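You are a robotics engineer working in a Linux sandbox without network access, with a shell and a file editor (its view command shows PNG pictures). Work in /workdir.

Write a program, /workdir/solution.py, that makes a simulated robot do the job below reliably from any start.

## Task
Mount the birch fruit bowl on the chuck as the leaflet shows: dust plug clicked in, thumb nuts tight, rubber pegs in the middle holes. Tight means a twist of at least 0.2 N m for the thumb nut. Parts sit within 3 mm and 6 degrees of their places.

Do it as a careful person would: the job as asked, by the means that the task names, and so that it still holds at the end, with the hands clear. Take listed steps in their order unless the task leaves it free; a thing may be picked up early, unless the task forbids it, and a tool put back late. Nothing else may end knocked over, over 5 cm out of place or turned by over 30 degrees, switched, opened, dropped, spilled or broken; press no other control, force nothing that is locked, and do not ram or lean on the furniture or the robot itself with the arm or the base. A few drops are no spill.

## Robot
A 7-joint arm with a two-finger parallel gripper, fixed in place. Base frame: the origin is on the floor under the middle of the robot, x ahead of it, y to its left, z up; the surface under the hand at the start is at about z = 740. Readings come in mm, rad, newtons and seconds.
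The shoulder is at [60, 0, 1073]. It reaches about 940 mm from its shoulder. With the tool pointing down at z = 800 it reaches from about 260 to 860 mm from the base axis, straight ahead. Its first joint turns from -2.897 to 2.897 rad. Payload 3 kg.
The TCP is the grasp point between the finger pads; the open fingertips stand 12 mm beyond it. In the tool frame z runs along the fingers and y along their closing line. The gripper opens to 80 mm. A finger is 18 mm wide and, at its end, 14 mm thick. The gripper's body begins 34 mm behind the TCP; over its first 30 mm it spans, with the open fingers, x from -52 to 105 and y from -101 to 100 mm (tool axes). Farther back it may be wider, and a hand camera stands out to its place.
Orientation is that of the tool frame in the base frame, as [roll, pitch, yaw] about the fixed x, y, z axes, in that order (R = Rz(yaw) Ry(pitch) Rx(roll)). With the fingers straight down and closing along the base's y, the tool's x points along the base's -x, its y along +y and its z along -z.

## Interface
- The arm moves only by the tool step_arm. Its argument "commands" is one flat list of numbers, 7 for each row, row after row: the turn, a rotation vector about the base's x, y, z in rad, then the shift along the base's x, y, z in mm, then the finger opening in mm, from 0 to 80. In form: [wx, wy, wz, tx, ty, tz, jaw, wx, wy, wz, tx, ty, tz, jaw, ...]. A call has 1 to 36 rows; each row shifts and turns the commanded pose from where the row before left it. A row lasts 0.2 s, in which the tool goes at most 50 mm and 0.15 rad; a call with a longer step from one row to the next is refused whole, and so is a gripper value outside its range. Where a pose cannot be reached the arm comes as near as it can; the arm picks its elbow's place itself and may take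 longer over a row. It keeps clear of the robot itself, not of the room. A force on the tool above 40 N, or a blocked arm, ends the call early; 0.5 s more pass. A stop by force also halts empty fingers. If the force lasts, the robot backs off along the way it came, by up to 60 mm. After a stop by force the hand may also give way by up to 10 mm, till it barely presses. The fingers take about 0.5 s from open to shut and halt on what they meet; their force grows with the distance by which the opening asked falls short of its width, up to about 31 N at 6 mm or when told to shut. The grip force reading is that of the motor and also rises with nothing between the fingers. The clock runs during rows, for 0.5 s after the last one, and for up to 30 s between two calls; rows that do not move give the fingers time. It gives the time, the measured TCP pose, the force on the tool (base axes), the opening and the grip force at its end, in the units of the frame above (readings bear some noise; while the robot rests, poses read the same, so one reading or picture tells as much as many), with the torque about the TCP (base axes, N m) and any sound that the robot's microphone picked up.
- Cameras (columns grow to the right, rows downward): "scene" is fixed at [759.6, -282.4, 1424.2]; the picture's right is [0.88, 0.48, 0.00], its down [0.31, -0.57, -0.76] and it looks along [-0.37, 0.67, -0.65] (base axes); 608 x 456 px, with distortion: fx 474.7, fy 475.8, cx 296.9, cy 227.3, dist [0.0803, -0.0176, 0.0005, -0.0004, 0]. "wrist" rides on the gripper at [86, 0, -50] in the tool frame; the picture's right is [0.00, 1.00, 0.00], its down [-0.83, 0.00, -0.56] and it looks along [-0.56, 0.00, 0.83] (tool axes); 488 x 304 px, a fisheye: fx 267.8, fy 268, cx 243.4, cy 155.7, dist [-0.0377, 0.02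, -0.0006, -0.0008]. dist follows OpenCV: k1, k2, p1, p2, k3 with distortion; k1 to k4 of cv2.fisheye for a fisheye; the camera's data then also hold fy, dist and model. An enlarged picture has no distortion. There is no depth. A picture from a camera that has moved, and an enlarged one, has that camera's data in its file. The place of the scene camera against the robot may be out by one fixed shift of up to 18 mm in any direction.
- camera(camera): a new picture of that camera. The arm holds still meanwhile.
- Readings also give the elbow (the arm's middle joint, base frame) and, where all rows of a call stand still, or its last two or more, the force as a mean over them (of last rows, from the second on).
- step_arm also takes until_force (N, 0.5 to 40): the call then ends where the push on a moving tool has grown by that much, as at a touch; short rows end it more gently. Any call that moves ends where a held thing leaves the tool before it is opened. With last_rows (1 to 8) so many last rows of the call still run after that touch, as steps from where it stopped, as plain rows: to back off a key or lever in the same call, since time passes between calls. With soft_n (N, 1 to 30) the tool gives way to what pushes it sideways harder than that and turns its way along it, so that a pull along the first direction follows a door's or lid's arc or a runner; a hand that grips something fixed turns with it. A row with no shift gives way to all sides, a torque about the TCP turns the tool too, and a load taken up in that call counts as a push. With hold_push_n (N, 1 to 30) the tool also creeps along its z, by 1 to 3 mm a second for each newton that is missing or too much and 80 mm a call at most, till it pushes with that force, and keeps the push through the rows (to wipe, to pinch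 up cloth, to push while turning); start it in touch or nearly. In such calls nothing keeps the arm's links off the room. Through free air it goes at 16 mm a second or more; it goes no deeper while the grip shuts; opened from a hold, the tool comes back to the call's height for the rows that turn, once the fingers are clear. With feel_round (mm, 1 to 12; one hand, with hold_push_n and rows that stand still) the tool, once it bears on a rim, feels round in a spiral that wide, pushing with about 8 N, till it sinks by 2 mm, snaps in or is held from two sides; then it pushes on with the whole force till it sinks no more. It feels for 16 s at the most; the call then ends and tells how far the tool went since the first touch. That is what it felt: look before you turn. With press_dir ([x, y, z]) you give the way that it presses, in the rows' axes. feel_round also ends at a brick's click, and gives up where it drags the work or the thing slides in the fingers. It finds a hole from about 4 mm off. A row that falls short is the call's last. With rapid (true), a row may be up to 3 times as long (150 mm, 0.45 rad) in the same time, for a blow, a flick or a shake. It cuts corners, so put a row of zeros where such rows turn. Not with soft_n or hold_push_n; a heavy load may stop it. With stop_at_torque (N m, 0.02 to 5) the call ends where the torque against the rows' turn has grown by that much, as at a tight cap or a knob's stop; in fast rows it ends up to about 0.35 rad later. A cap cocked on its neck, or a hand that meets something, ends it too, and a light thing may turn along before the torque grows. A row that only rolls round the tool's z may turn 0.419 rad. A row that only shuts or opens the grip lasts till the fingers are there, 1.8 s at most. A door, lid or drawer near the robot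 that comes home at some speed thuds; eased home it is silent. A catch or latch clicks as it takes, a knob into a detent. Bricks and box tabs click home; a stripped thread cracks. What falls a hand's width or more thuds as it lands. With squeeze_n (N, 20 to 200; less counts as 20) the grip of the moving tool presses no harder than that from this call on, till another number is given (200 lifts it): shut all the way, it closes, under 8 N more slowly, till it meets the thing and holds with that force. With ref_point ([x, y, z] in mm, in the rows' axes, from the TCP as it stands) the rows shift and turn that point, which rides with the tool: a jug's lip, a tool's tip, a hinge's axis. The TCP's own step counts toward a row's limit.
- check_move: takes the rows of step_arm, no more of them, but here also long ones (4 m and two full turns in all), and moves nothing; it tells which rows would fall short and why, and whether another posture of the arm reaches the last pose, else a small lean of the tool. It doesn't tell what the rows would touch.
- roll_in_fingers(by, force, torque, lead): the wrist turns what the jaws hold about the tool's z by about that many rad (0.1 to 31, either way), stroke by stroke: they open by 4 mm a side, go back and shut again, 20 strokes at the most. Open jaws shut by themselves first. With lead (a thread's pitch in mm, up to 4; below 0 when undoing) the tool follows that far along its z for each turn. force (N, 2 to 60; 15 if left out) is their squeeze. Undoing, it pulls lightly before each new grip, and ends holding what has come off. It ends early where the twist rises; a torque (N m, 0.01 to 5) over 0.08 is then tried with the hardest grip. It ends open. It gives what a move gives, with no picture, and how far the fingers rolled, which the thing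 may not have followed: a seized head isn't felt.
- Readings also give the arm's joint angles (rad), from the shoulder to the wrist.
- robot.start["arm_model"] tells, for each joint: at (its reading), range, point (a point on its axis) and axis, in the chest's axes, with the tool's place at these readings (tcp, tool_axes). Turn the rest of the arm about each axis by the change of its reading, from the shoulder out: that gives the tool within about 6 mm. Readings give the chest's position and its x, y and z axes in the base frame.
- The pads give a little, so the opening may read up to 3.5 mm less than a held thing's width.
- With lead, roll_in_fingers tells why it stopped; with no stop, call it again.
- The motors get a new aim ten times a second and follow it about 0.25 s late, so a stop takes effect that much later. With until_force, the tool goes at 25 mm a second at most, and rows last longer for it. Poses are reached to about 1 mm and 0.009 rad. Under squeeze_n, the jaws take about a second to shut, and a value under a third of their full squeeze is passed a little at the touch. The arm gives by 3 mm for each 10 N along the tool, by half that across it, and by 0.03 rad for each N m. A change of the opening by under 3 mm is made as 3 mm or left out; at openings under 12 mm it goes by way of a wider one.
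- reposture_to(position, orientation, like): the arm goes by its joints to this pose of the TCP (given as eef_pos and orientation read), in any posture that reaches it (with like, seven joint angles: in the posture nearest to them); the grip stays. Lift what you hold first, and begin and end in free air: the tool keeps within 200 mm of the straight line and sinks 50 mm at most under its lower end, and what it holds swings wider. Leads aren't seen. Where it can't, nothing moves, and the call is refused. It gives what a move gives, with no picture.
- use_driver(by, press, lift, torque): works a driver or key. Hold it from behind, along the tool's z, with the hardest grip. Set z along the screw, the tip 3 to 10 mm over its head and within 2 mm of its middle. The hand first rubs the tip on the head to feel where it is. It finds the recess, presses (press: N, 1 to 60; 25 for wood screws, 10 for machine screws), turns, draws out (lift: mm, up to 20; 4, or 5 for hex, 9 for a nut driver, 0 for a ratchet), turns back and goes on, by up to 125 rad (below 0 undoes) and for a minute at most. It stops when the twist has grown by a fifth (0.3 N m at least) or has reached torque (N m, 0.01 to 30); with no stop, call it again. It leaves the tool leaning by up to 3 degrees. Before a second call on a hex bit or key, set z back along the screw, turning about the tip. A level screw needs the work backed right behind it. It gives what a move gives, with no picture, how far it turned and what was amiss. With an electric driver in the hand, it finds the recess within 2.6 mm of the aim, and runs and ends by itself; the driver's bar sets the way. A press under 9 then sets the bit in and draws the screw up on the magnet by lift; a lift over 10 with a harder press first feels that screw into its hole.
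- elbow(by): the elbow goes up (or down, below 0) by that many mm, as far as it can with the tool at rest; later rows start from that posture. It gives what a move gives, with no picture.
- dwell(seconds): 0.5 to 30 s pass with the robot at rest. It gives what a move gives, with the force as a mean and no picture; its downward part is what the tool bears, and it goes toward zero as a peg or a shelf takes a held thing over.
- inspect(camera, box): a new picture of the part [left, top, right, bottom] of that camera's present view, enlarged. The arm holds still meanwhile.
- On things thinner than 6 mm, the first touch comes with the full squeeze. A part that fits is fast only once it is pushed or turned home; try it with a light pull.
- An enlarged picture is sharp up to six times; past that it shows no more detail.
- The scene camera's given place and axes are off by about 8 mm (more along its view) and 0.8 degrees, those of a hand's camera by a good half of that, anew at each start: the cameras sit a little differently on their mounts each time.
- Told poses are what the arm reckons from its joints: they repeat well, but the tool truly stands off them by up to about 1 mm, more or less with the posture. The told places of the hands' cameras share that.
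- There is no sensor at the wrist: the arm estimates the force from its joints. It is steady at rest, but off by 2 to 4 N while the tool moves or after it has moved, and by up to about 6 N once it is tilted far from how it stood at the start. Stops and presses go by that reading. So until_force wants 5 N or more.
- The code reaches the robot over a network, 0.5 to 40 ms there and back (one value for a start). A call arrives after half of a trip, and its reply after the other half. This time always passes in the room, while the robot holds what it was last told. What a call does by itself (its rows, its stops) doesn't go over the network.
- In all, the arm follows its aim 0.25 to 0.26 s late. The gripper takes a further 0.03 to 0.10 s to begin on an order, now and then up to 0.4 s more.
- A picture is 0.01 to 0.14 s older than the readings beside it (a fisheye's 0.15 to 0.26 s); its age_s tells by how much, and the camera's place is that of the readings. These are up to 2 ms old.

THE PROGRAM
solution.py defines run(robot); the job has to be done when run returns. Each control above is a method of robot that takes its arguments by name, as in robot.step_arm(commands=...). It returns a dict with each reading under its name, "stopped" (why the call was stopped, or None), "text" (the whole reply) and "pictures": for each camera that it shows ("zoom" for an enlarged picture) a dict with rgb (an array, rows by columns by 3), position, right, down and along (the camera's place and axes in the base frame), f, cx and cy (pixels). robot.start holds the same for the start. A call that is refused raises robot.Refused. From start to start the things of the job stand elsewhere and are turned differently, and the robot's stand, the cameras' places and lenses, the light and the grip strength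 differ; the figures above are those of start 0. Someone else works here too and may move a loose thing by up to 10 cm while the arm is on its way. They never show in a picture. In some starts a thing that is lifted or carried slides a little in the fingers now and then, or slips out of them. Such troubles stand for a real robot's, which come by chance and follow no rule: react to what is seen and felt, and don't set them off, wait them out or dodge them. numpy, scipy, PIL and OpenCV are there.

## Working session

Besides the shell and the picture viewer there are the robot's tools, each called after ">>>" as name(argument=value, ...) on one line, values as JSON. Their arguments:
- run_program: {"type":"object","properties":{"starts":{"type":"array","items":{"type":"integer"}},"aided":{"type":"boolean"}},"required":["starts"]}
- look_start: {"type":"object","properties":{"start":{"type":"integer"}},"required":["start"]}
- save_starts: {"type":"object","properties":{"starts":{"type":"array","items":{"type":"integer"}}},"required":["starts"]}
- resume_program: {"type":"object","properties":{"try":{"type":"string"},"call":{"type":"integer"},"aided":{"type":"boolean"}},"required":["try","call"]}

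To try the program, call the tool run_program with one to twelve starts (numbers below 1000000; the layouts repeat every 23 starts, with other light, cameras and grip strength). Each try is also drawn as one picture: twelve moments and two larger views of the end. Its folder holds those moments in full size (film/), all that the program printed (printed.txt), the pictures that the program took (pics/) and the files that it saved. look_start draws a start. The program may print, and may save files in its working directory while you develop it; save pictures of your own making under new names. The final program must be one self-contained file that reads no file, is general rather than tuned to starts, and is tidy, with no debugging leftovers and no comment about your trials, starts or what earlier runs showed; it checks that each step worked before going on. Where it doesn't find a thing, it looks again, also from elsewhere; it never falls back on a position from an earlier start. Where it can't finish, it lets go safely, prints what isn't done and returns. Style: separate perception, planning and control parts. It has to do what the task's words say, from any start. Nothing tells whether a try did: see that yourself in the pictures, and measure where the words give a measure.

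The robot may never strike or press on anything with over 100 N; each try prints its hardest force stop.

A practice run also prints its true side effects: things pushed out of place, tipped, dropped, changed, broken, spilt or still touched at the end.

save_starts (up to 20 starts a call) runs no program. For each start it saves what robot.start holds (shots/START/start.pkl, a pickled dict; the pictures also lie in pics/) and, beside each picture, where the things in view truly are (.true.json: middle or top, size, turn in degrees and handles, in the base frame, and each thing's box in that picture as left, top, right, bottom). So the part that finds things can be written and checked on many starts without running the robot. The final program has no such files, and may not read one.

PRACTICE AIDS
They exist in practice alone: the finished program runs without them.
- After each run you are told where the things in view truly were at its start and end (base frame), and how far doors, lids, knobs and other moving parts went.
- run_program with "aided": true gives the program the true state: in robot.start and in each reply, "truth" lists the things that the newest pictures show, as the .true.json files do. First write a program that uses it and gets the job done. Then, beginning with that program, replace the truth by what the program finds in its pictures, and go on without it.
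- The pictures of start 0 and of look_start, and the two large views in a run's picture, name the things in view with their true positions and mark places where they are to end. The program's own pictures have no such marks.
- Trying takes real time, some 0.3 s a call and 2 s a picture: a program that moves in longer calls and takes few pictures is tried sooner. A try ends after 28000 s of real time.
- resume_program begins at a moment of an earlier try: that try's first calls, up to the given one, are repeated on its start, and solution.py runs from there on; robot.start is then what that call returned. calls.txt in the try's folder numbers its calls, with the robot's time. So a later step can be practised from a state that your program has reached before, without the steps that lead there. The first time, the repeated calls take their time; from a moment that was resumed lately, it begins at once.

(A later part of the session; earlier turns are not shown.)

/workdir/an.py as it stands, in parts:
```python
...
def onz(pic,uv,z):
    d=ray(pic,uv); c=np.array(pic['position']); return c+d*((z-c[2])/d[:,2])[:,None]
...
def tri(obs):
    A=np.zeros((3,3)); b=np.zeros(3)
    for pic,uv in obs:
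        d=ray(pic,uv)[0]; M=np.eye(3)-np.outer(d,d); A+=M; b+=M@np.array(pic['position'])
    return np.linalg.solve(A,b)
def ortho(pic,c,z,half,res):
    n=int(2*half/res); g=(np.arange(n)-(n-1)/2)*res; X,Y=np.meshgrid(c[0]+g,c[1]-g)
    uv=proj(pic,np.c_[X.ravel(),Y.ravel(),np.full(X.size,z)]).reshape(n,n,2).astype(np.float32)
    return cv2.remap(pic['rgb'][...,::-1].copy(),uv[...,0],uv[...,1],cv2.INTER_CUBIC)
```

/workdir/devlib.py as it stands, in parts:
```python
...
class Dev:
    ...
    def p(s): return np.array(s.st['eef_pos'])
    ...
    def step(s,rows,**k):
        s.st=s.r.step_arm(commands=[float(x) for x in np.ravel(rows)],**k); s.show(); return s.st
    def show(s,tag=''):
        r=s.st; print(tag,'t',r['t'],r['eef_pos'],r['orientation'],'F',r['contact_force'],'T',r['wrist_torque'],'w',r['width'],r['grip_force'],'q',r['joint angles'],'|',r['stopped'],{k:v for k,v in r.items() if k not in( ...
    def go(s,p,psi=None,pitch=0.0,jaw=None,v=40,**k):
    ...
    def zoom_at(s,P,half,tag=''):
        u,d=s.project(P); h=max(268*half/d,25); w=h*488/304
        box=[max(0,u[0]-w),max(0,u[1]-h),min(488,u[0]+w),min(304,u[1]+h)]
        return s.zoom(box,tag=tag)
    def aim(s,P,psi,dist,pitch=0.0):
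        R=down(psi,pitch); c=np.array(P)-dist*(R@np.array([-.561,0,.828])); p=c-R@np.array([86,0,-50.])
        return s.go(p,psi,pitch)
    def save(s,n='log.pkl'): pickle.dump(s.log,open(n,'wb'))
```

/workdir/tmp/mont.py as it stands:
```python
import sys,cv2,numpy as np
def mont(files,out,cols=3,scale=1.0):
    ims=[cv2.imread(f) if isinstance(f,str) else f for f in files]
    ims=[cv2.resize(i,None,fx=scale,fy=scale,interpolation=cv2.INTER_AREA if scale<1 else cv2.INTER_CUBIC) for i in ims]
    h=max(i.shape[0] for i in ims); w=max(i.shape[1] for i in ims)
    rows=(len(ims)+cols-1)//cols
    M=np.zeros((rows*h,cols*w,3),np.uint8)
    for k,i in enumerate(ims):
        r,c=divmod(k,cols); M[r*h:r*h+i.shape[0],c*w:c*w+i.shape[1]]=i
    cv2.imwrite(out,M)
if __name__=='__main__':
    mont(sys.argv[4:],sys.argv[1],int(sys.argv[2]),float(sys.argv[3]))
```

View /workdir/tmp/a.png

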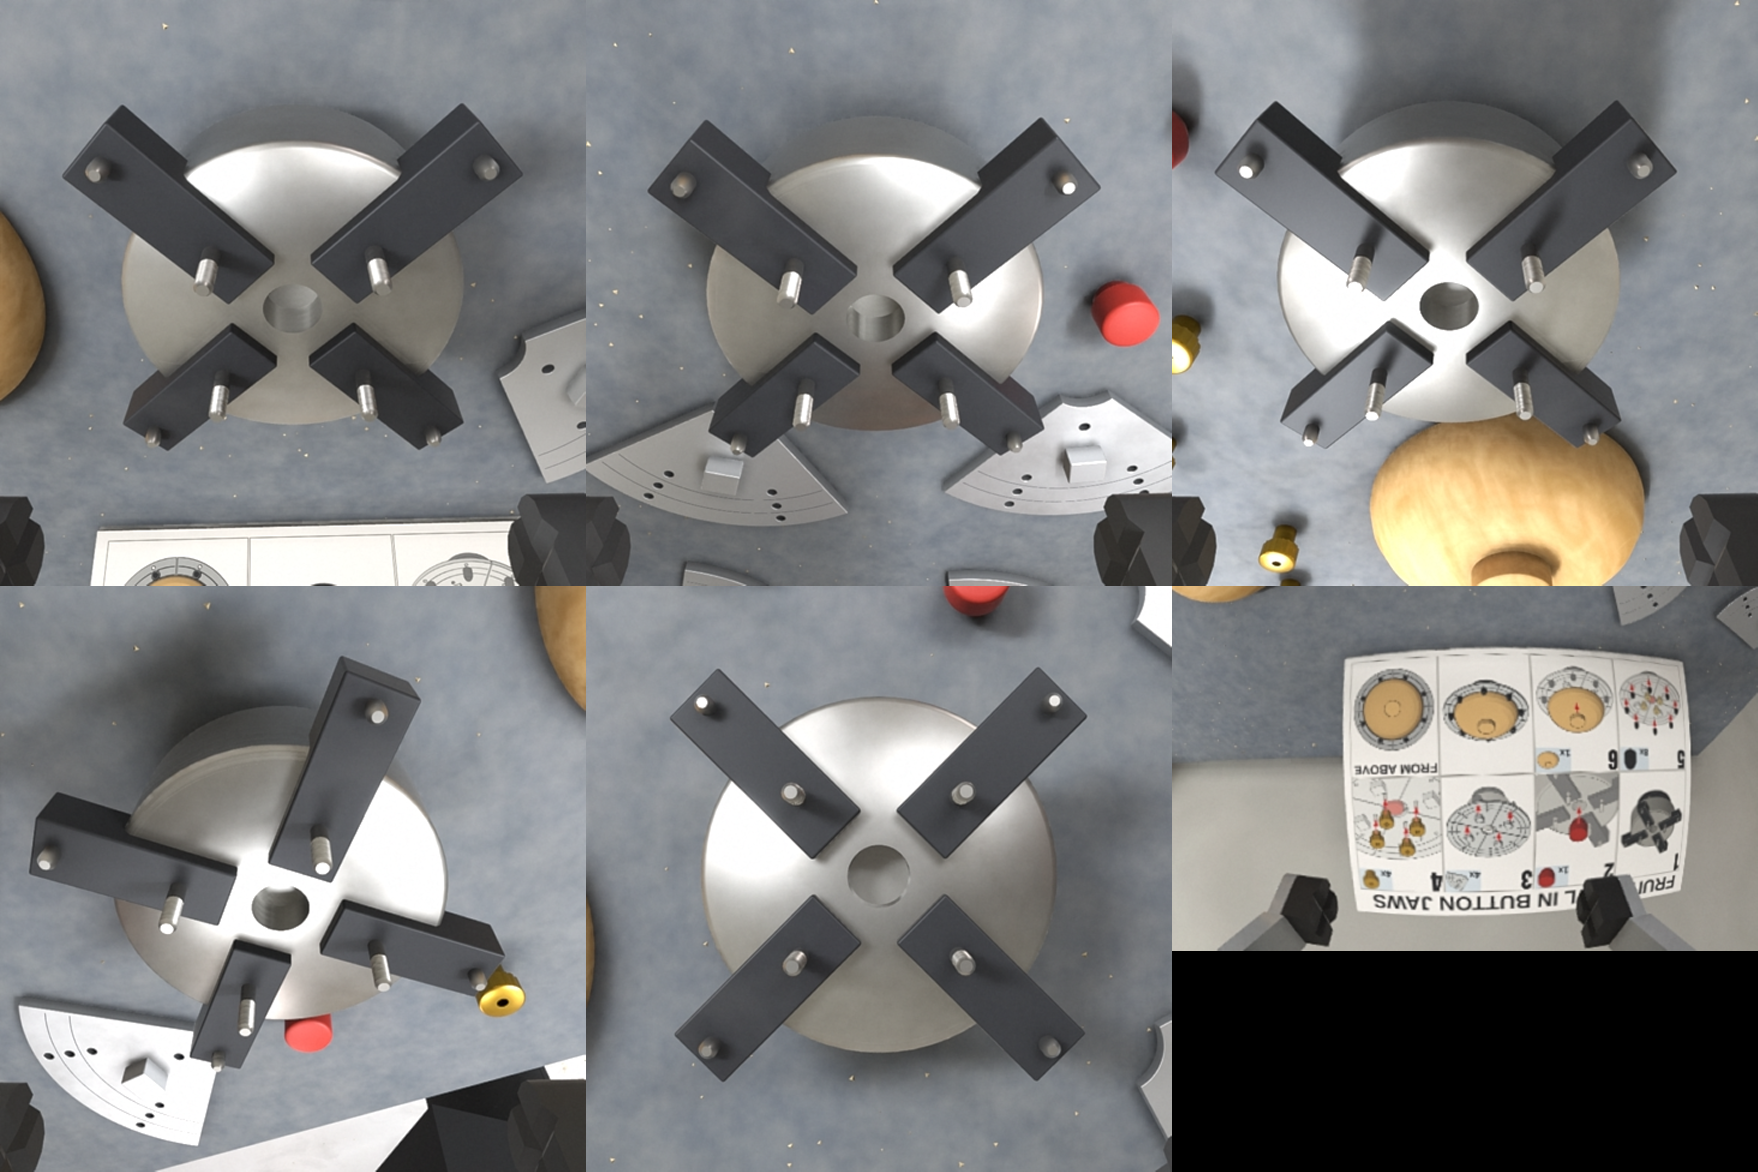

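View /workdir/tmp/b.png

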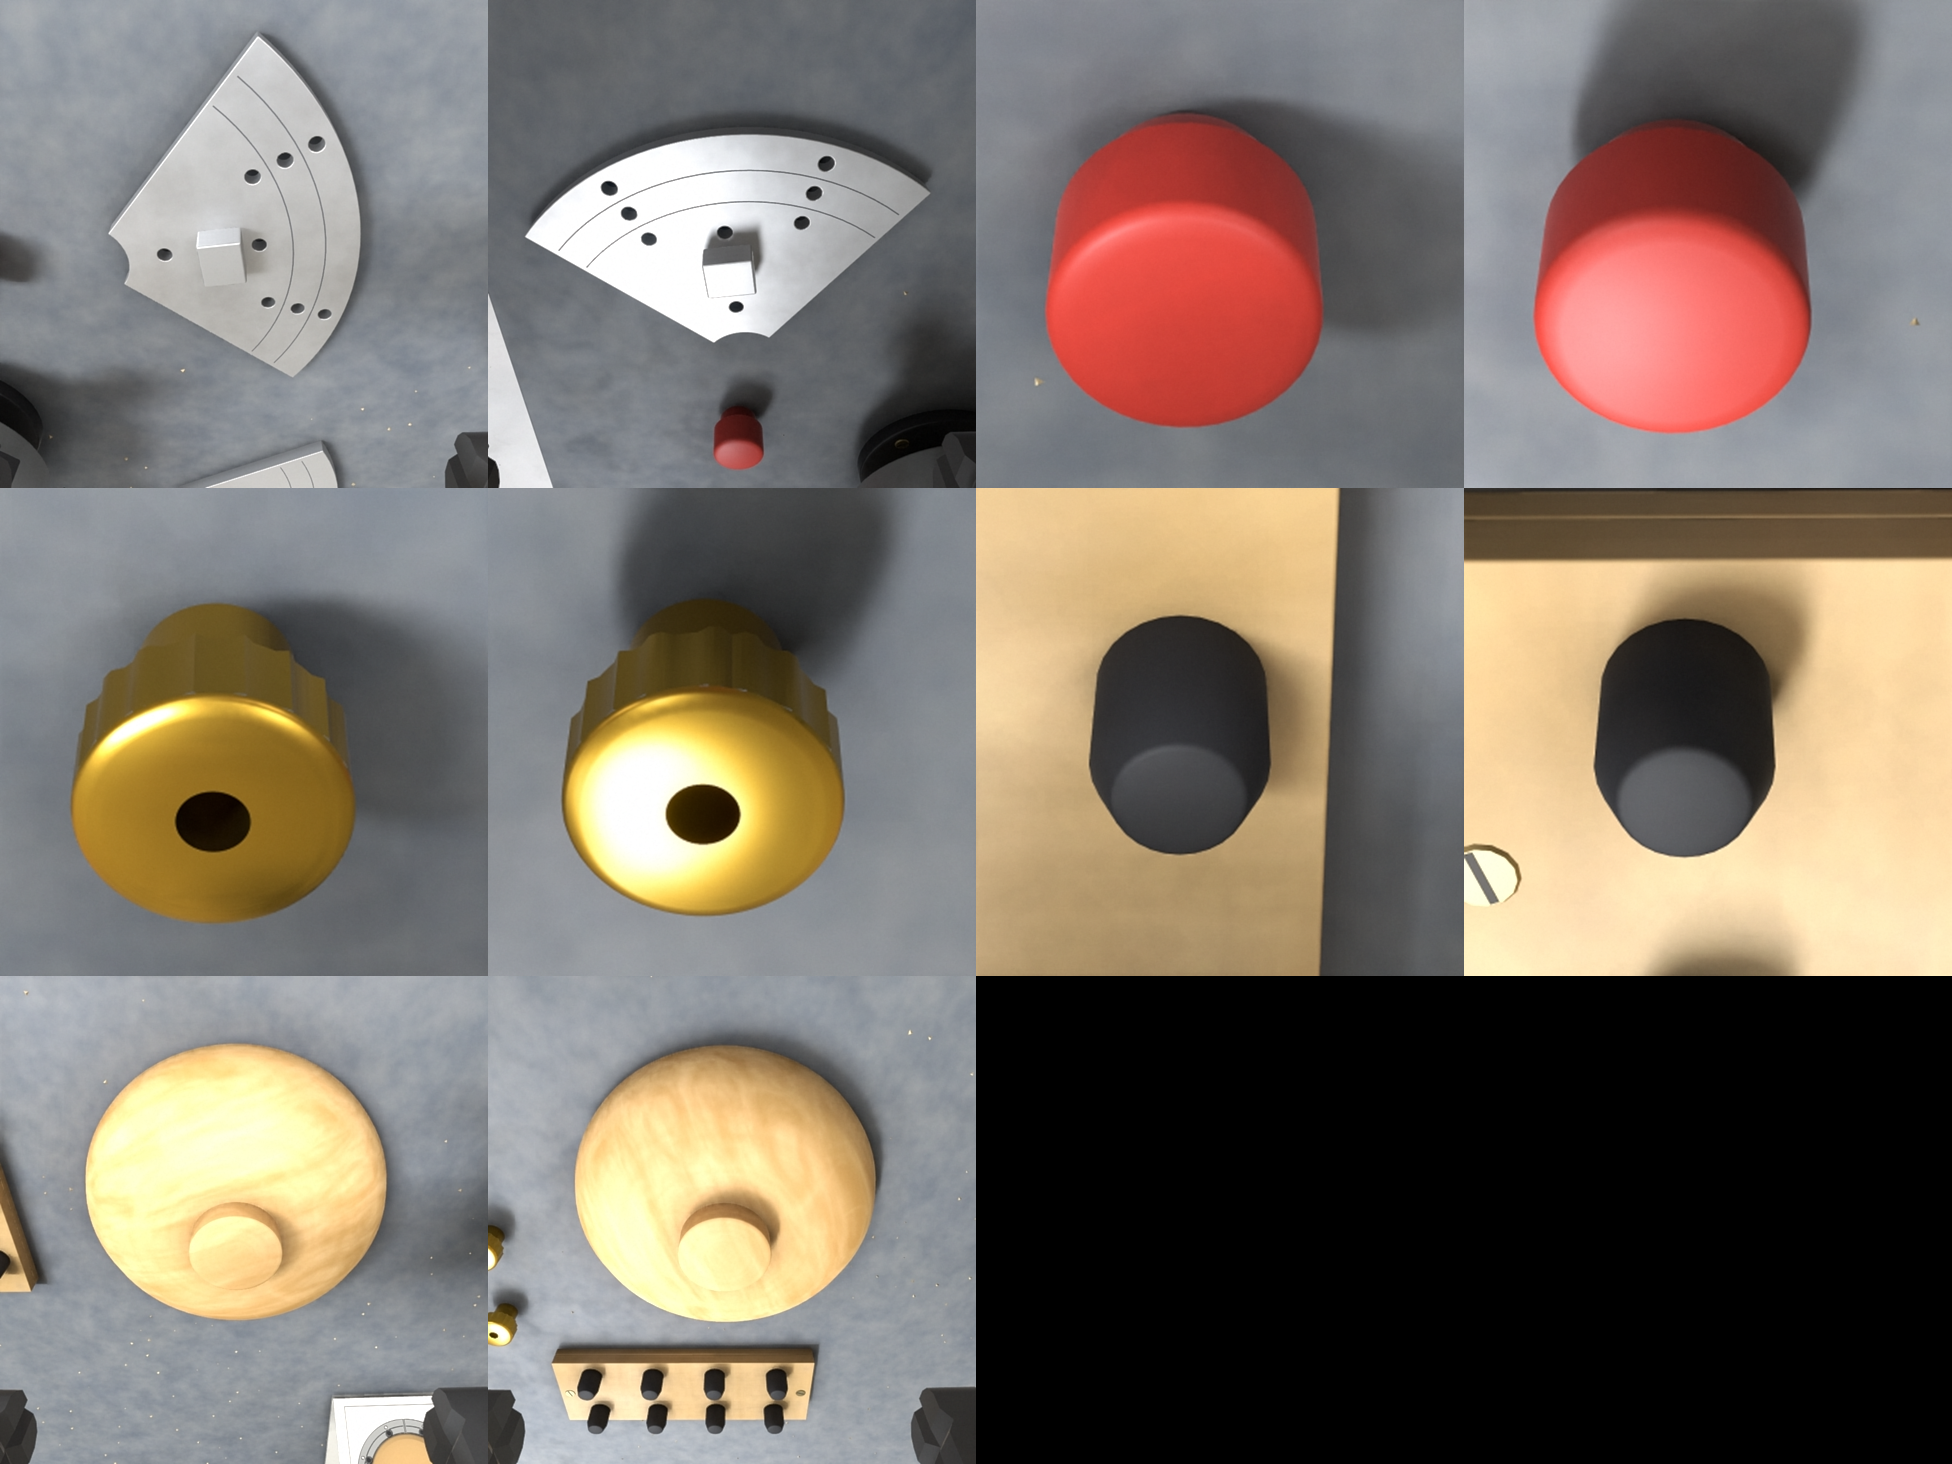

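```bash
cd /workdir; python3 - <<'E'
import sys; sys.path.insert(0,'tmp')
from mont import mont
from an import *
L=pickle.load(open('runs/004_start0/log.pkl','rb'))
P=[l for l in L if l['tag']=='plate']
a=[(164,254),(259,245),(252,177),(285,160),(317,144),(268,302),(297,308),(324,314)]
b=[(736,307),(725,232),(802,223),(814,193),(826,163),(649,239),(629,213),(609,188)]
b=[(x-488,y) for x,y in b]
for u,v in zip(a,b): print(onz(P[0]['pic'],u,746).round(1),onz(P[1]['pic'],v,746).round(1))
for u,v in zip(a,b[:2]+b[5:]+b[2:5]): print(tri([(P[0]['pic'],u),(P[1]['pic'],v)]).round(1))
mont([ortho(l['pic'],(215,478),746,110,0.25) for l in P],'tmp/a.png',2,1)
C=[l for l in L if l['tag']=='chuck' and 'model' not in l['pic']]
s=1.2; W=586
pts=[[(292,307)],[(876-W,318)],[(1448-2*W,306)],[(280,908-W)],[(879-W,875-W)]]
print(tri([(c['pic'],np.array(p[0])/s) for c,p in zip(C,pts)]))
E
```

```text
[[245.9 457.3 746. ]] [[242.6 450.8 746. ]]
[[210.6 485.4 746. ]] [[206.7 479.1 746. ]]
[[188.2 457.8 746. ]] [[228.  507.4 746. ]]
[[172.8 461.9 746. ]] [[219.9 521.2 746. ]]
[[158.6 466.  746. ]] [[212.4 534.1 746. ]]
[[231.6 513.8 746. ]] [[184.4 451.3 746. ]]
[[224.  527.2 746. ]] [[169.  455.7 746. ]]
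[[216.9 540.  746. ]] [[154.9 459.5 746. ]]
[239.9 454.5 752.9]
[205.7 481.8 752.4]
[184.  455.1 752.8]
[169.2 459.2 752.5]
[155.5 463.  752.7]
[226.3 509.2 752.2]
[219.  522.5 751.7]
[211.9 535.  751.6]
[424.20596119 452.32112179 820.34989355]
```

View /workdir/tmp/a.png

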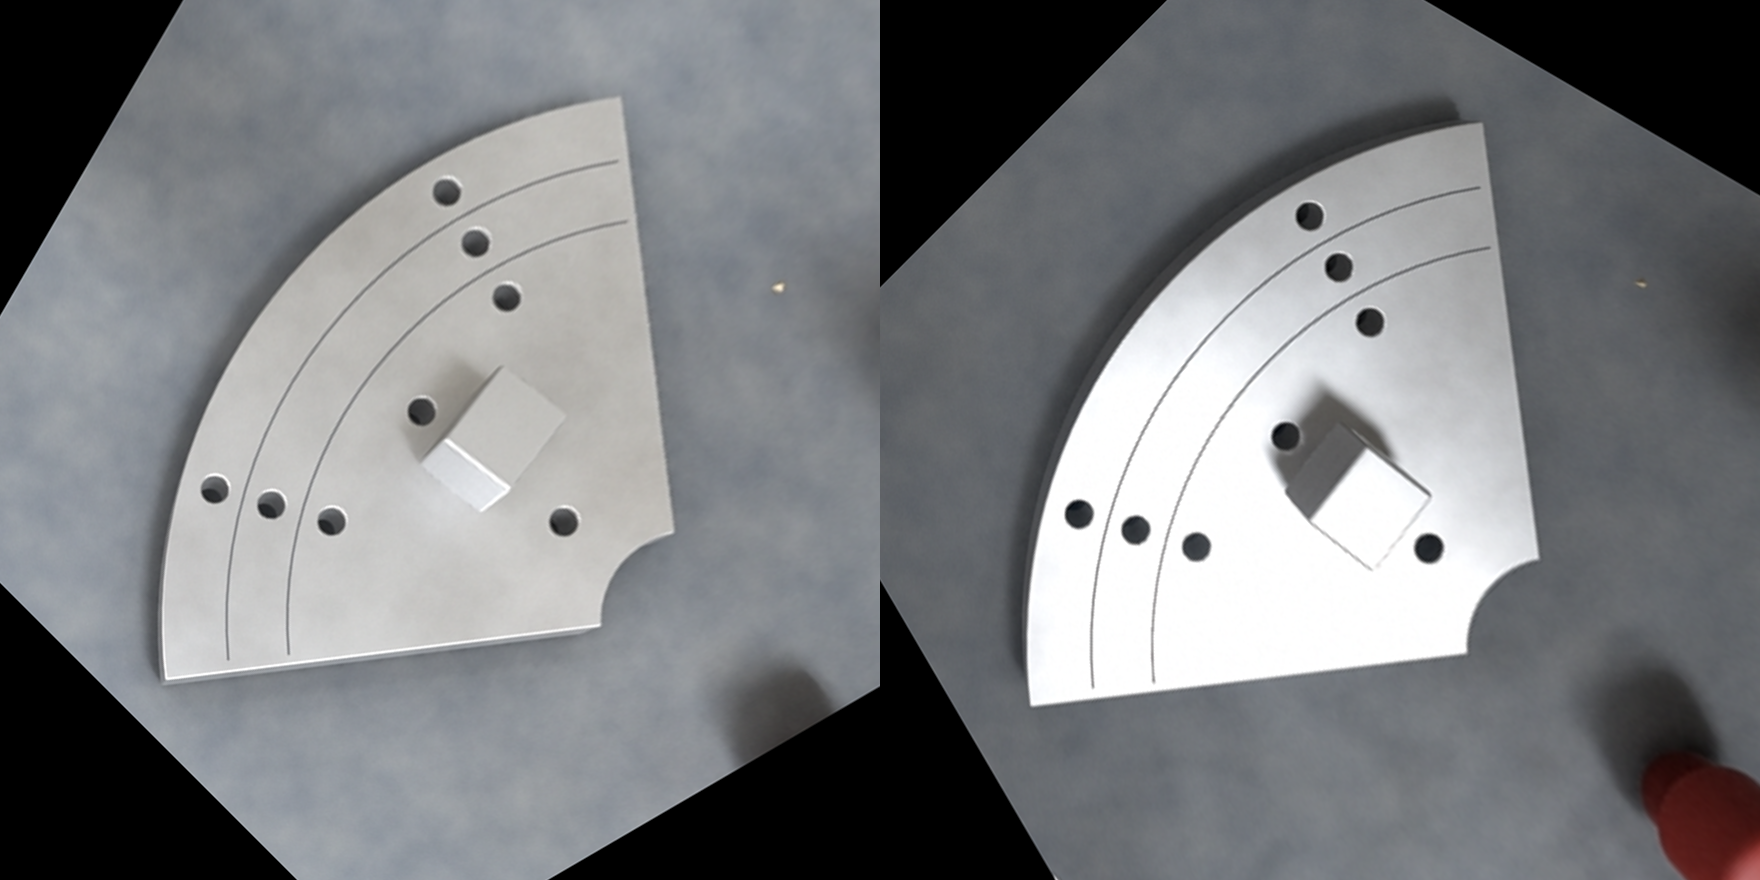

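```bash
cd /workdir; cat > solution.py <<'E'
import sys; sys.path.insert(0,'/workdir')
import numpy as np
from devlib import *
def run(robot):
    d=Dev(robot)
    rad=np.radians
    C=np.array([425,452,822.]); P=np.array([215,478,746.])
    d.go([250,478,1000],rad(45))
    for psi,pitch,dist in ((-30,0,220),(-30,.5,230),(20,.3,200),(65,0,200),(65,.5,260),(110,.3,220),(155,0,220),(155,.5,230),(200,.3,220),(245,0,220),(245,.3,300)):
        d.aim(P,rad(psi),dist,pitch); robot.dwell(seconds=.5)
        d.zoom_at(P,100,tag='plate')
    d.go([300,478,1000],rad(200))
    for psi,pitch,dist in ((225,0,220),(225,.4,230),(180,.3,220),(135,0,220),(135,.5,230),(90,.3,220),(45,0,200),(45,.5,260),(0,.3,220),(-45,0,220),(-45,.5,230)):
        d.aim(C,rad(psi),dist,pitch); robot.dwell(seconds=.5)
        d.zoom_at(C,100,tag='chuck')
    d.go([425,452,900],rad(0),jaw=0)
    for name,xy,z0 in (('jaw',(425+56,452),840),('jaw2',(425-56,452),840),('table',(300,300),765),('plate',(215-25,478+20+12),770)):
        d.go([d.p[0],d.p[1],900]); d.go([xy[0],xy[1],900]); d.go([xy[0],xy[1],z0+12]); 
        d.step([[0,0,0,0,0,-1.5,0]]*30,until_force=6); d.show(name); print(d.st['text'])
        d.st=robot.dwell(seconds=.5); d.show(name+' rest')
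        for k in range(3):
            d.step([[0,0,0,0,0,-1,0],[0]*7,[0]*7]); 
    d.go([d.p[0],d.p[1],900])
    d.save()
E
```

```text
(no output)
```

>>> run_program(starts=[0])

```text
start 0: the program ran to its end; ended at 115 s after 102 calls; force stops 0; side effects: none; picture: runs/005_start0/film.png
truly, at the start (base frame, mm): jaw plate middle [215.0, 478.0, 750.0], turned 142.0 degrees; jaw plate middle [372.0, 646.0, 750.0], turned 118.0 degrees; jaw plate middle [245.0, 802.0, 750.0], turned -105.0 degrees; jaw plate middle [80.0, 637.0, 750.0], turned -83.0 degrees; rubber peg middle [643.0, 127.0, 761.0], turned -45.0 degrees; rubber peg middle [676.0, 95.0, 761.0], turned -45.0 degrees; rubber peg middle [679.0, 163.0, 761.0], turned -45.0 degrees; rubber peg middle [711.0, 130.0, 761.0], turned -45.0 degrees; rubber peg middle [714.0, 198.0, 761.0], turned -45.0 degrees; rubber peg middle [747.0, 165.0, 761.0], turned -45.0 degrees; rubber peg middle [750.0, 233.0, 761.0], turned -45.0 degrees; rubber peg middle [782.0, 201.0, 761.0], turned -45.0 degrees; birch fruit bowl middle [607.0, 319.0, 772.0], turned -24.0 degrees; dust plug middle [306.0, 394.0, 753.0], turned -93.0 degrees; thumb nut middle [368.0, 302.0, 752.0], turned -28.0 degrees; thumb nut middle [405.0, 209.0, 752.0], turned -158.0 degrees
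truly, at the end (base frame, mm): jaw plate middle [215.0, 478.0, 750.0], turned 142.0 degrees; jaw plate middle [372.0, 646.0, 750.0], turned 118.0 degrees; jaw plate middle [245.0, 802.0, 750.0], turned -105.0 degrees; jaw plate middle [80.0, 637.0, 750.0], turned -83.0 degrees; rubber peg middle [643.0, 127.0, 761.0], turned -45.0 degrees; rubber peg middle [676.0, 95.0, 761.0], turned -45.0 degrees; rubber peg middle [679.0, 163.0, 761.0], turned -45.0 degrees; rubber peg middle [711.0, 130.0, 761.0], turned -45.0 degrees; rubber peg middle [714.0, 198.0, 761.0], turned -45.0 degrees; rubber peg middle [747.0, 165.0, 761.0], turned -45.0 degrees; rubber peg middle [750.0, 233.0, 761.0], turned -45.0 degrees; rubber peg middle [782.0, 201.0, 761.0], turned -45.0 degrees; birch fruit bowl middle [607.0, 319.0, 772.0], turned -24.0 degrees; dust plug middle [306.0, 394.0, 753.0], turned -93.0 degrees; thumb nut middle [368.0, 302.0, 752.0], turned -28.0 degrees; thumb nut middle [405.0, 209.0, 752.0], turned -158.0 degrees
pped in row 17': "the force on the tool changed by as much as was asked; the commanded pose now lies on the row's line, as far along as the tool got"} []
plate t 109.7 [189.9, 510.0, 760.1] [3.134, 0.0, 3.141] F [-1.6, -1.4, 0.4] T [0.19, -0.26, 0.07] w 0.0 19.9 q [0.915, 0.579, 0.342, 2.246, -0.511, 0.38, 1.684] | stopped in row 17: the force on the tool changed by as much as was asked; the commanded pose now lies on the row's line, as far along as the tool got {"joints allow a turn about the tool's z of": [1.396, -5.76], 'stopped in row 17': "the force on the tool changed by as much as was asked; the commanded pose now lies on the row's line, as far along as the tool got"} []
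t: 109.7
eef_pos: [189.9, 510.0, 760.1]
orientation: [3.134, 0.0, 3.141]
contact_force: [-1.6, -1.4, 0.4]
wrist_torque: [0.19, -0.26, 0.07]
width: 0.0
grip_force: 19.9
joint angles: [0.915, 0.579, 0.342, 2.246, -0.511, 0.38, 1.684]
elbow: [182.8, 206.1, 1295.1]
joints allow a turn about the tool's z of: [1.396, -5.76]
chest position: [0.1, -0.1, 1073.0]
chest axes: [[1.0, 0.0, 0.0], [0.0, 1.0, 0.0], [0.0, 0.0, 1.0]]
stopped in row 17: the force on the tool changed by as much as was asked; the commanded pose now lies on the row's line, as far along as the tool got
plate rest t 110.7 [189.9, 509.9, 760.0] [3.134, 0.0, 3.141] F [-1.6, -1.4, 0.2] T [0.19, -0.26, 0.08] w 0.0 20.5 q [0.916, 0.579, 0.342, 2.246, -0.511, 0.38, 1.684] | None {'mean force': [-1.61, -1.49, 0.52]} []
 t 111.8 [189.9, 509.9, 759.9] [3.134, 0.0, 3.141] F [-1.7, -1.8, 2.9] T [0.15, -0.25, 0.08] w 0.0 19.9 q [0.916, 0.581, 0.342, 2.244, -0.511, 0.38, 1.684] | None {'mean force': [-1.59, -1.83, 2.77], "joints allow a turn about the tool's z of": [1.396, -5.76]} []
 t 112.9 [189.9, 510.0, 759.8] [3.134, 0.0, 3.141] F [-1.9, -2.8, 5.4] T [0.11, -0.24, 0.08] w 0.0 19.7 q [0.916, 0.581, 0.342, 2.244, -0.511, 0.382, 1.684] | None {'mean force': [-1.9, -2.76, 5.51], "joints allow a turn about the tool's z of": [1.396, -5.76]} []
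 t 114.0 [189.9, 510.0, 759.8] [3.136, 0.0, -3.142] F [-2.1, -3.7, 7.9] T [0.07, -0.24, 0.07] w 0.0 20.0 q [0.916, 0.581, 0.342, 2.243, -0.511, 0.384, 1.684] | None {'mean force': [-2.14, -3.62, 7.99], "joints allow a turn about the tool's z of": [1.396, -5.76]} []
 t 115.4 [189.7, 509.4, 897.2] [3.134, -0.005, -3.142] F [-1.7, -0.5, 0.6] T [-0.01, -0.32, -0.07] w 0.0 20.8 q [0.744, 0.241, 0.569, 2.307, -0.208, 0.635, 1.466] | None {"joints allow a turn about the tool's z of": [0.698, -5.585]} []
```

```bash
cd /workdir; tail -n 130 runs/005_start0/printed.txt | grep -v '^chest\|^elbow\|^joint\|^width\|^grip_f\|^wrist_t\|^orient' | cut -c1-170
```

```text
 t 2.2 [249.7, 478.7, 999.4] [3.14, -0.004, -2.355] F [-1.2, -0.8, 0.6] T [0.11, -0.32, -0.01] w 80.2 0.0 q [0.915, -0.009, 0.278, 2.276, 0.007, 0.876, 0.401] | None {"jo
 t 4.7 [182.5, 496.1, 878.5] [-3.14, 0.003, 2.609] F [-0.6, -0.5, 1.6] T [0.07, -0.08, 0.0] w 80.2 0.1 q [1.059, 0.22, 0.262, 2.36, -0.108, 0.574, 1.939] | None {"joints 
 t 7.0 [240.1, 463.5, 890.4] [3.134, -0.501, 2.627] F [-2.1, -0.8, 1.7] T [0.01, -0.12, 0.0] w 80.2 0.0 q [0.674, 0.192, 0.424, 2.388, 0.709, 0.682, 1.025] | None {"joint
 t 10.1 [224.7, 480.7, 863.9] [-3.14, -0.304, -2.789] F [-1.5, -1.2, -0.9] T [0.19, -0.13, 0.15] w 80.2 0.0 q [0.82, 0.333, 0.365, 2.217, 0.14, 0.826, 0.719] | None {"joi
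 t 13.2 [203.5, 454.7, 861.7] [-3.14, 0.004, -2.011] F [-1.7, 1.0, 1.5] T [-0.12, -0.26, -0.07] w 80.2 0.1 q [0.829, 0.192, 0.415, 2.48, -0.169, 0.489, 0.257] | None {"jo
 t 15.5 [226.2, 501.6, 920.5] [-3.14, -0.494, -2.013] F [-1.9, -0.4, 0.1] T [-0.06, -0.2, 0.13] w 80.2 0.1 q [0.857, 0.447, 0.419, 1.859, -0.108, 1.365, 0.201] | None {"j
 t 18.6 [214.2, 481.9, 882.4] [3.14, -0.306, -1.215] F [-1.1, -0.6, 1.9] T [-0.05, -0.16, 0.12] w 80.2 0.1 q [0.82, 0.328, 0.499, 2.171, -0.396, 0.977, -0.337] | None {"j
 t 21.8 [248.0, 461.8, 878.1] [-3.141, 0.0, -0.438] F [-1.4, -0.7, 0.1] T [0.15, -0.1, -0.06] w 80.2 0.1 q [0.52, 0.232, 0.642, 2.4, -0.257, 0.571, -1.337] | None {"joint
 t 24.1 [189.1, 490.6, 890.1] [-3.14, -0.499, -0.436] F [-1.0, 0.1, 2.1] T [-0.23, -0.21, -0.02] w 80.2 0.1 q [0.899, 0.3, 0.553, 2.227, -0.778, 0.995, -0.71] | None {"jo
 t 27.2 [211.1, 477.0, 884.0] [-3.138, -0.302, 0.351] F [-1.6, -0.8, 1.1] T [-0.03, -0.29, -0.14] w 80.2 0.1 q [0.66, 0.187, 0.593, 2.457, -0.82, 0.464, -1.525] | None {"
 t 30.3 [231.4, 512.8, 877.9] [3.136, 0.005, 1.133] F [-1.8, -0.9, 1.1] T [0.05, -0.33, 0.02] w 80.2 0.0 q [0.421, 0.415, 0.819, 2.232, -0.494, 0.684, -2.684] | None {"jo
 t 32.6 [222.5, 495.4, 960.1] [3.14, -0.3, 1.136] F [-1.7, -1.0, 2.0] T [0.04, -0.28, -0.16] w 80.2 0.1 q [0.164, -0.019, 1.093, 2.506, -0.063, 0.347, -2.962] | None {"jo
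 t 35.7 [300.8, 477.5, 1000.1] [3.138, -0.004, 0.349] F [-0.8, -0.9, 0.5] T [-0.05, -0.2, -0.12] w 80.2 0.1 q [0.108, 0.082, 1.007, 2.208, -0.094, 0.89, -2.318] | None {"
 t 37.0 [451.6, 478.8, 953.8] [-3.138, 0.007, 0.785] F [-2.0, -0.1, 1.8] T [-0.14, -0.33, -0.1] w 80.2 0.0 q [0.117, 0.494, 0.846, 1.904, -0.445, 0.951, -2.754] | None {"
 t 39.3 [414.7, 440.5, 968.7] [-3.138, -0.407, 0.78] F [-0.1, 0.0, 1.2] T [-0.06, -0.07, -0.13] w 80.2 0.0 q [-0.068, 0.138, 0.922, 2.398, -0.468, 0.279, -2.669] | None {
 t 42.2 [421.3, 451.7, 959.7] [3.14, -0.299, 0.003] F [-0.5, -0.5, 2.1] T [-0.02, -0.16, -0.08] w 80.2 0.0 q [0.216, 0.232, 0.731, 2.19, -0.639, 0.693, -1.742] | None {"j
 t 45.3 [451.4, 426.3, 953.6] [-3.142, 0.0, -0.785] F [-1.6, -0.8, 0.6] T [0.05, -0.16, -0.01] w 80.2 0.1 q [0.164, 0.298, 0.689, 2.08, -0.253, 0.843, -1.354] | None {"jo
 t 47.6 [405.0, 471.7, 966.1] [-3.138, -0.501, -0.787] F [0.2, -0.9, 1.0] T [0.04, -0.16, -0.01] w 80.2 0.1 q [0.527, 0.368, 0.597, 1.927, -0.738, 1.203, -0.866] | None {
 t 50.7 [424.5, 456.4, 959.3] [3.141, -0.298, -1.574] F [-1.1, -0.6, 1.3] T [-0.06, -0.1, 0.14] w 80.2 0.1 q [0.471, 0.415, 0.534, 1.827, -0.391, 1.239, -0.393] | None {"
 t 53.9 [405.9, 433.0, 937.9] [3.14, 0.004, -2.347] F [-2.0, -1.3, 1.0] T [0.11, -0.34, 0.01] w 80.2 0.0 q [0.414, 0.22, 0.489, 2.189, -0.147, 0.759, 0.206] | None {"join
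 t 56.2 [443.7, 471.2, 995.8] [-3.14, -0.504, -2.354] F [-4.8, -1.5, 0.0] T [0.08, -0.38, 0.13] w 80.2 0.1 q [0.543, 0.632, 0.452, 1.372, -0.171, 1.691, 0.218] | None {"j
 t 59.3 [428.7, 451.5, 959.7] [3.14, -0.3, 3.136] F [-2.4, -0.9, -0.6] T [0.11, -0.16, 0.04] w 80.2 0.0 q [0.468, 0.36, 0.389, 1.89, 0.103, 1.117, 0.799] | None {"joints 
 t 62.4 [398.3, 478.9, 954.2] [-3.138, 0.0, 2.358] F [-1.5, -1.4, -0.1] T [0.23, -0.24, 0.02] w 80.2 0.1 q [0.693, 0.264, 0.274, 2.053, -0.094, 0.843, 1.803] | None {"joi
 t 64.7 [445.4, 432.3, 965.5] [3.138, -0.503, 2.356] F [-4.1, -1.4, 0.5] T [0.14, -0.33, -0.29] w 80.2 0.1 q [0.391, 0.262, 0.346, 2.058, 0.525, 0.934, 1.176] | None {"jo
 t 68.2 [426.4, 451.0, 899.9] [3.142, 0.002, -3.136] F [-1.7, -1.2, 1.5] T [0.17, -0.22, 0.01] w 0.0 20.2 q [0.592, 0.346, 0.302, 2.101, -0.155, 0.712, 0.99] | None {"joi
 t 68.9 [426.4, 451.0, 900.2] [3.14, 0.0, -3.14] F [-1.9, -1.1, 1.6] T [0.17, -0.24, 0.01] w 0.0 20.5 q [0.592, 0.346, 0.302, 2.101, -0.154, 0.714, 0.991] | None {"joints
 t 69.8 [480.4, 452.8, 900.6] [-3.141, -0.002, -3.138] F [-1.9, -0.9, 0.3] T [-0.01, -0.29, -0.14] w 0.0 20.8 q [0.562, 0.438, 0.274, 1.953, -0.162, 0.773, 0.925] | None 
 t 70.7 [481.2, 452.0, 852.0] [3.14, 0.0, -3.14] F [-1.3, -0.4, 0.2] T [0.11, -0.33, -0.04] w 0.0 20.6 q [0.579, 0.525, 0.25, 1.958, -0.197, 0.681, 0.948] | None {"joints
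 t 74.1 [481.8, 451.0, 834.0] [3.14, 0.0, -3.14] F [-1.6, -0.4, 2.4] T [0.05, -0.21, 0.19] w 0.0 20.0 q [0.586, 0.56, 0.237, 1.955, -0.208, 0.649, 0.953] | stopped in row
jaw t 74.1 [481.8, 451.0, 834.0] [3.14, 0.0, -3.14] F [-1.6, -0.4, 2.4] T [0.05, -0.21, 0.19] w 0.0 20.0 q [0.586, 0.56, 0.237, 1.955, -0.208, 0.649, 0.953] | stopped in 
t: 74.1
eef_pos: [481.8, 451.0, 834.0]
contact_force: [-1.6, -0.4, 2.4]
stopped in row 14: the force on the tool changed by as much as was asked; the commanded pose now lies on the row's line, as far along as the tool got
jaw rest t 75.1 [481.8, 451.0, 834.1] [3.14, 0.0, -3.14] F [-1.6, -0.5, 1.6] T [0.06, -0.22, 0.19] w 0.0 19.8 q [0.586, 0.56, 0.237, 1.955, -0.208, 0.648, 0.953] | None {
 t 76.2 [481.8, 451.0, 834.0] [-3.141, 0.0, -3.14] F [-2.1, -0.8, 4.2] T [0.02, -0.2, 0.19] w 0.0 20.2 q [0.586, 0.562, 0.237, 1.955, -0.208, 0.649, 0.953] | None {'mean 
 t 77.3 [481.8, 451.0, 834.0] [-3.141, 0.0, -3.14] F [-2.6, -1.5, 6.4] T [0.01, -0.17, 0.19] w 0.0 20.3 q [0.586, 0.562, 0.237, 1.953, -0.208, 0.649, 0.953] | None {'mean
 t 78.4 [481.8, 451.0, 834.0] [3.14, 0.0, -3.14] F [-3.3, -2.3, 8.4] T [0.0, -0.15, 0.2] w 0.0 20.0 q [0.586, 0.562, 0.237, 1.953, -0.208, 0.649, 0.953] | None {'mean for
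 t 79.3 [480.7, 450.7, 896.4] [-3.135, 0.003, -3.14] F [-1.4, -1.4, 1.2] T [0.16, -0.23, -0.08] w 0.0 20.5 q [0.572, 0.44, 0.262, 1.957, -0.171, 0.768, 0.932] | None {"jo
 t 80.4 [369.4, 452.7, 900.5] [3.14, 0.004, 3.14] F [-0.9, 0.0, 0.8] T [0.05, -0.19, 0.05] w 0.0 20.3 q [0.646, 0.264, 0.325, 2.227, -0.138, 0.665, 1.07] | None {"joints 
 t 81.3 [369.5, 452.2, 852.2] [3.142, 0.0, 3.14] F [-2.8, -1.1, 1.4] T [0.1, -0.36, 0.06] w 0.0 20.1 q [0.667, 0.368, 0.293, 2.227, -0.194, 0.567, 1.107] | None {"joints 
 t 84.9 [369.2, 452.2, 834.2] [3.142, 0.0, 3.14] F [-2.5, -1.0, 1.6] T [0.05, -0.34, 0.06] w 0.0 20.5 q [0.679, 0.41, 0.278, 2.224, -0.216, 0.532, 1.122] | stopped in row
jaw2 t 84.9 [369.2, 452.2, 834.2] [3.142, 0.0, 3.14] F [-2.5, -1.0, 1.6] T [0.05, -0.34, 0.06] w 0.0 20.5 q [0.679, 0.41, 0.278, 2.224, -0.216, 0.532, 1.122] | stopped in
t: 84.9
eef_pos: [369.2, 452.2, 834.2]
contact_force: [-2.5, -1.0, 1.6]
stopped in row 15: the force on the tool changed by as much as was asked; the commanded pose now lies on the row's line, as far along as the tool got
jaw2 rest t 85.9 [369.2, 452.2, 834.2] [3.142, 0.0, 3.14] F [-2.4, -0.9, 0.9] T [0.06, -0.36, 0.07] w 0.0 19.9 q [0.679, 0.41, 0.278, 2.225, -0.216, 0.531, 1.122] | None 
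 t 87.0 [369.2, 452.2, 834.2] [3.142, 0.0, 3.14] F [-2.8, -1.4, 3.3] T [0.04, -0.33, 0.06] w 0.0 20.2 q [0.679, 0.41, 0.278, 2.224, -0.216, 0.532, 1.122] | None {'mean fo
 t 88.1 [369.2, 452.2, 834.2] [3.142, 0.0, 3.14] F [-3.3, -2.1, 5.7] T [0.02, -0.31, 0.06] w 0.0 20.2 q [0.679, 0.41, 0.278, 2.224, -0.216, 0.532, 1.122] | None {'mean fo
 t 89.2 [369.2, 452.2, 834.2] [3.142, 0.0, 3.14] F [-3.8, -2.8, 8.0] T [0.0, -0.3, 0.05] w 0.0 20.1 q [0.679, 0.41, 0.278, 2.224, -0.216, 0.532, 1.122] | None {'mean forc
 t 90.1 [368.9, 451.5, 896.5] [3.14, 0.0, 3.14] F [-2.6, -1.0, 0.5] T [0.1, -0.23, -0.05] w 0.0 20.2 q [0.646, 0.269, 0.323, 2.231, -0.138, 0.66, 1.068] | None {"joints a
 t 91.6 [300.1, 300.8, 899.9] [3.138, -0.005, 3.142] F [-1.0, -0.3, 1.3] T [0.03, -0.12, 0.06] w 0.0 19.8 q [0.588, -0.162, 0.326, 2.77, 0.115, 0.527, 0.813] | None {"joi
 t 92.9 [300.5, 299.5, 777.4] [-3.14, 0.0, -3.141] F [-0.7, 0.0, 1.0] T [0.01, -0.16, -0.08] w 0.0 20.4 q [0.651, 0.283, 0.166, 2.728, -0.33, 0.143, 1.136] | None {"joint
 t 97.3 [300.1, 299.3, 752.2] [3.141, 0.0, -3.14] F [-1.2, -0.3, 1.4] T [0.03, -0.25, 0.04] w 0.0 19.8 q [0.733, 0.375, 0.073, 2.7, -0.38, 0.072, 1.18] | stopped in row 1
table t 97.3 [300.1, 299.3, 752.2] [3.141, 0.0, -3.14] F [-1.2, -0.3, 1.4] T [0.03, -0.25, 0.04] w 0.0 19.8 q [0.733, 0.375, 0.073, 2.7, -0.38, 0.072, 1.18] | stopped in 
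t: 97.3
eef_pos: [300.1, 299.3, 752.2]
contact_force: [-1.2, -0.3, 1.4]
stopped in row 19: the force on the tool changed by as much as was asked; the commanded pose now lies on the row's line, as far along as the tool got
table rest t 98.3 [300.2, 299.4, 752.2] [3.141, 0.0, -3.14] F [-1.1, -0.4, 1.5] T [0.04, -0.24, 0.04] w 0.0 19.9 q [0.735, 0.375, 0.072, 2.7, -0.38, 0.072, 1.18] | None {
 t 99.4 [300.2, 299.4, 752.1] [3.141, 0.0, -3.14] F [-1.4, -0.9, 4.5] T [0.01, -0.24, 0.06] w 0.0 21.0 q [0.735, 0.375, 0.073, 2.7, -0.38, 0.072, 1.18] | None {'mean forc
 t 100.5 [300.2, 299.4, 752.1] [3.141, 0.0, -3.14] F [-1.9, -1.6, 7.6] T [0.0, -0.22, 0.03] w 0.0 20.4 q [0.735, 0.377, 0.073, 2.7, -0.38, 0.072, 1.18] | None {'mean forc
 t 101.6 [300.2, 299.4, 752.1] [3.141, 0.0, -3.14] F [-2.4, -2.1, 10.5] T [-0.02, -0.2, 0.02] w 0.0 20.3 q [0.735, 0.377, 0.073, 2.7, -0.38, 0.072, 1.18] | None {'mean fo
 t 103.0 [300.0, 299.4, 897.5] [-3.136, 0.002, -3.14] F [-2.2, 0.5, 0.4] T [0.0, -0.31, -0.17] w 0.0 20.4 q [0.52, -0.159, 0.4, 2.772, 0.115, 0.524, 0.813] | None {"joint
 t 104.7 [190.1, 510.5, 899.2] [-3.131, 0.002, 3.141] F [-0.7, -0.8, 0.6] T [0.03, -0.23, -0.02] w 0.0 20.0 q [0.74, 0.246, 0.578, 2.292, -0.225, 0.663, 1.482] | None {"j
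 t 105.8 [190.7, 509.7, 781.9] [3.134, 0.0, 3.141] F [-2.5, -1.1, 0.9] T [0.17, -0.47, 0.01] w 0.0 20.5 q [0.88, 0.527, 0.386, 2.265, -0.478, 0.417, 1.658] | None {"joint
 t 109.7 [189.9, 510.0, 760.1] [3.134, 0.0, 3.141] F [-1.6, -1.4, 0.4] T [0.19, -0.26, 0.07] w 0.0 19.9 q [0.915, 0.579, 0.342, 2.246, -0.511, 0.38, 1.684] | stopped in r
plate t 109.7 [189.9, 510.0, 760.1] [3.134, 0.0, 3.141] F [-1.6, -1.4, 0.4] T [0.19, -0.26, 0.07] w 0.0 19.9 q [0.915, 0.579, 0.342, 2.246, -0.511, 0.38, 1.684] | stopped
t: 109.7
eef_pos: [189.9, 510.0, 760.1]
contact_force: [-1.6, -1.4, 0.4]
stopped in row 17: the force on the tool changed by as much as was asked; the commanded pose now lies on the row's line, as far along as the tool got
plate rest t 110.7 [189.9, 509.9, 760.0] [3.134, 0.0, 3.141] F [-1.6, -1.4, 0.2] T [0.19, -0.26, 0.08] w 0.0 20.5 q [0.916, 0.579, 0.342, 2.246, -0.511, 0.38, 1.684] | No
 t 111.8 [189.9, 509.9, 759.9] [3.134, 0.0, 3.141] F [-1.7, -1.8, 2.9] T [0.15, -0.25, 0.08] w 0.0 19.9 q [0.916, 0.581, 0.342, 2.244, -0.511, 0.38, 1.684] | None {'mean 
 t 112.9 [189.9, 510.0, 759.8] [3.134, 0.0, 3.141] F [-1.9, -2.8, 5.4] T [0.11, -0.24, 0.08] w 0.0 19.7 q [0.916, 0.581, 0.342, 2.244, -0.511, 0.382, 1.684] | None {'mean
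 t 114.0 [189.9, 510.0, 759.8] [3.136, 0.0, -3.142] F [-2.1, -3.7, 7.9] T [0.07, -0.24, 0.07] w 0.0 20.0 q [0.916, 0.581, 0.342, 2.243, -0.511, 0.384, 1.684] | None {'mea
 t 115.4 [189.7, 509.4, 897.2] [3.134, -0.005, -3.142] F [-1.7, -0.5, 0.6] T [-0.01, -0.32, -0.07] w 0.0 20.8 q [0.744, 0.241, 0.569, 2.307, -0.208, 0.635, 1.466] | None 
```

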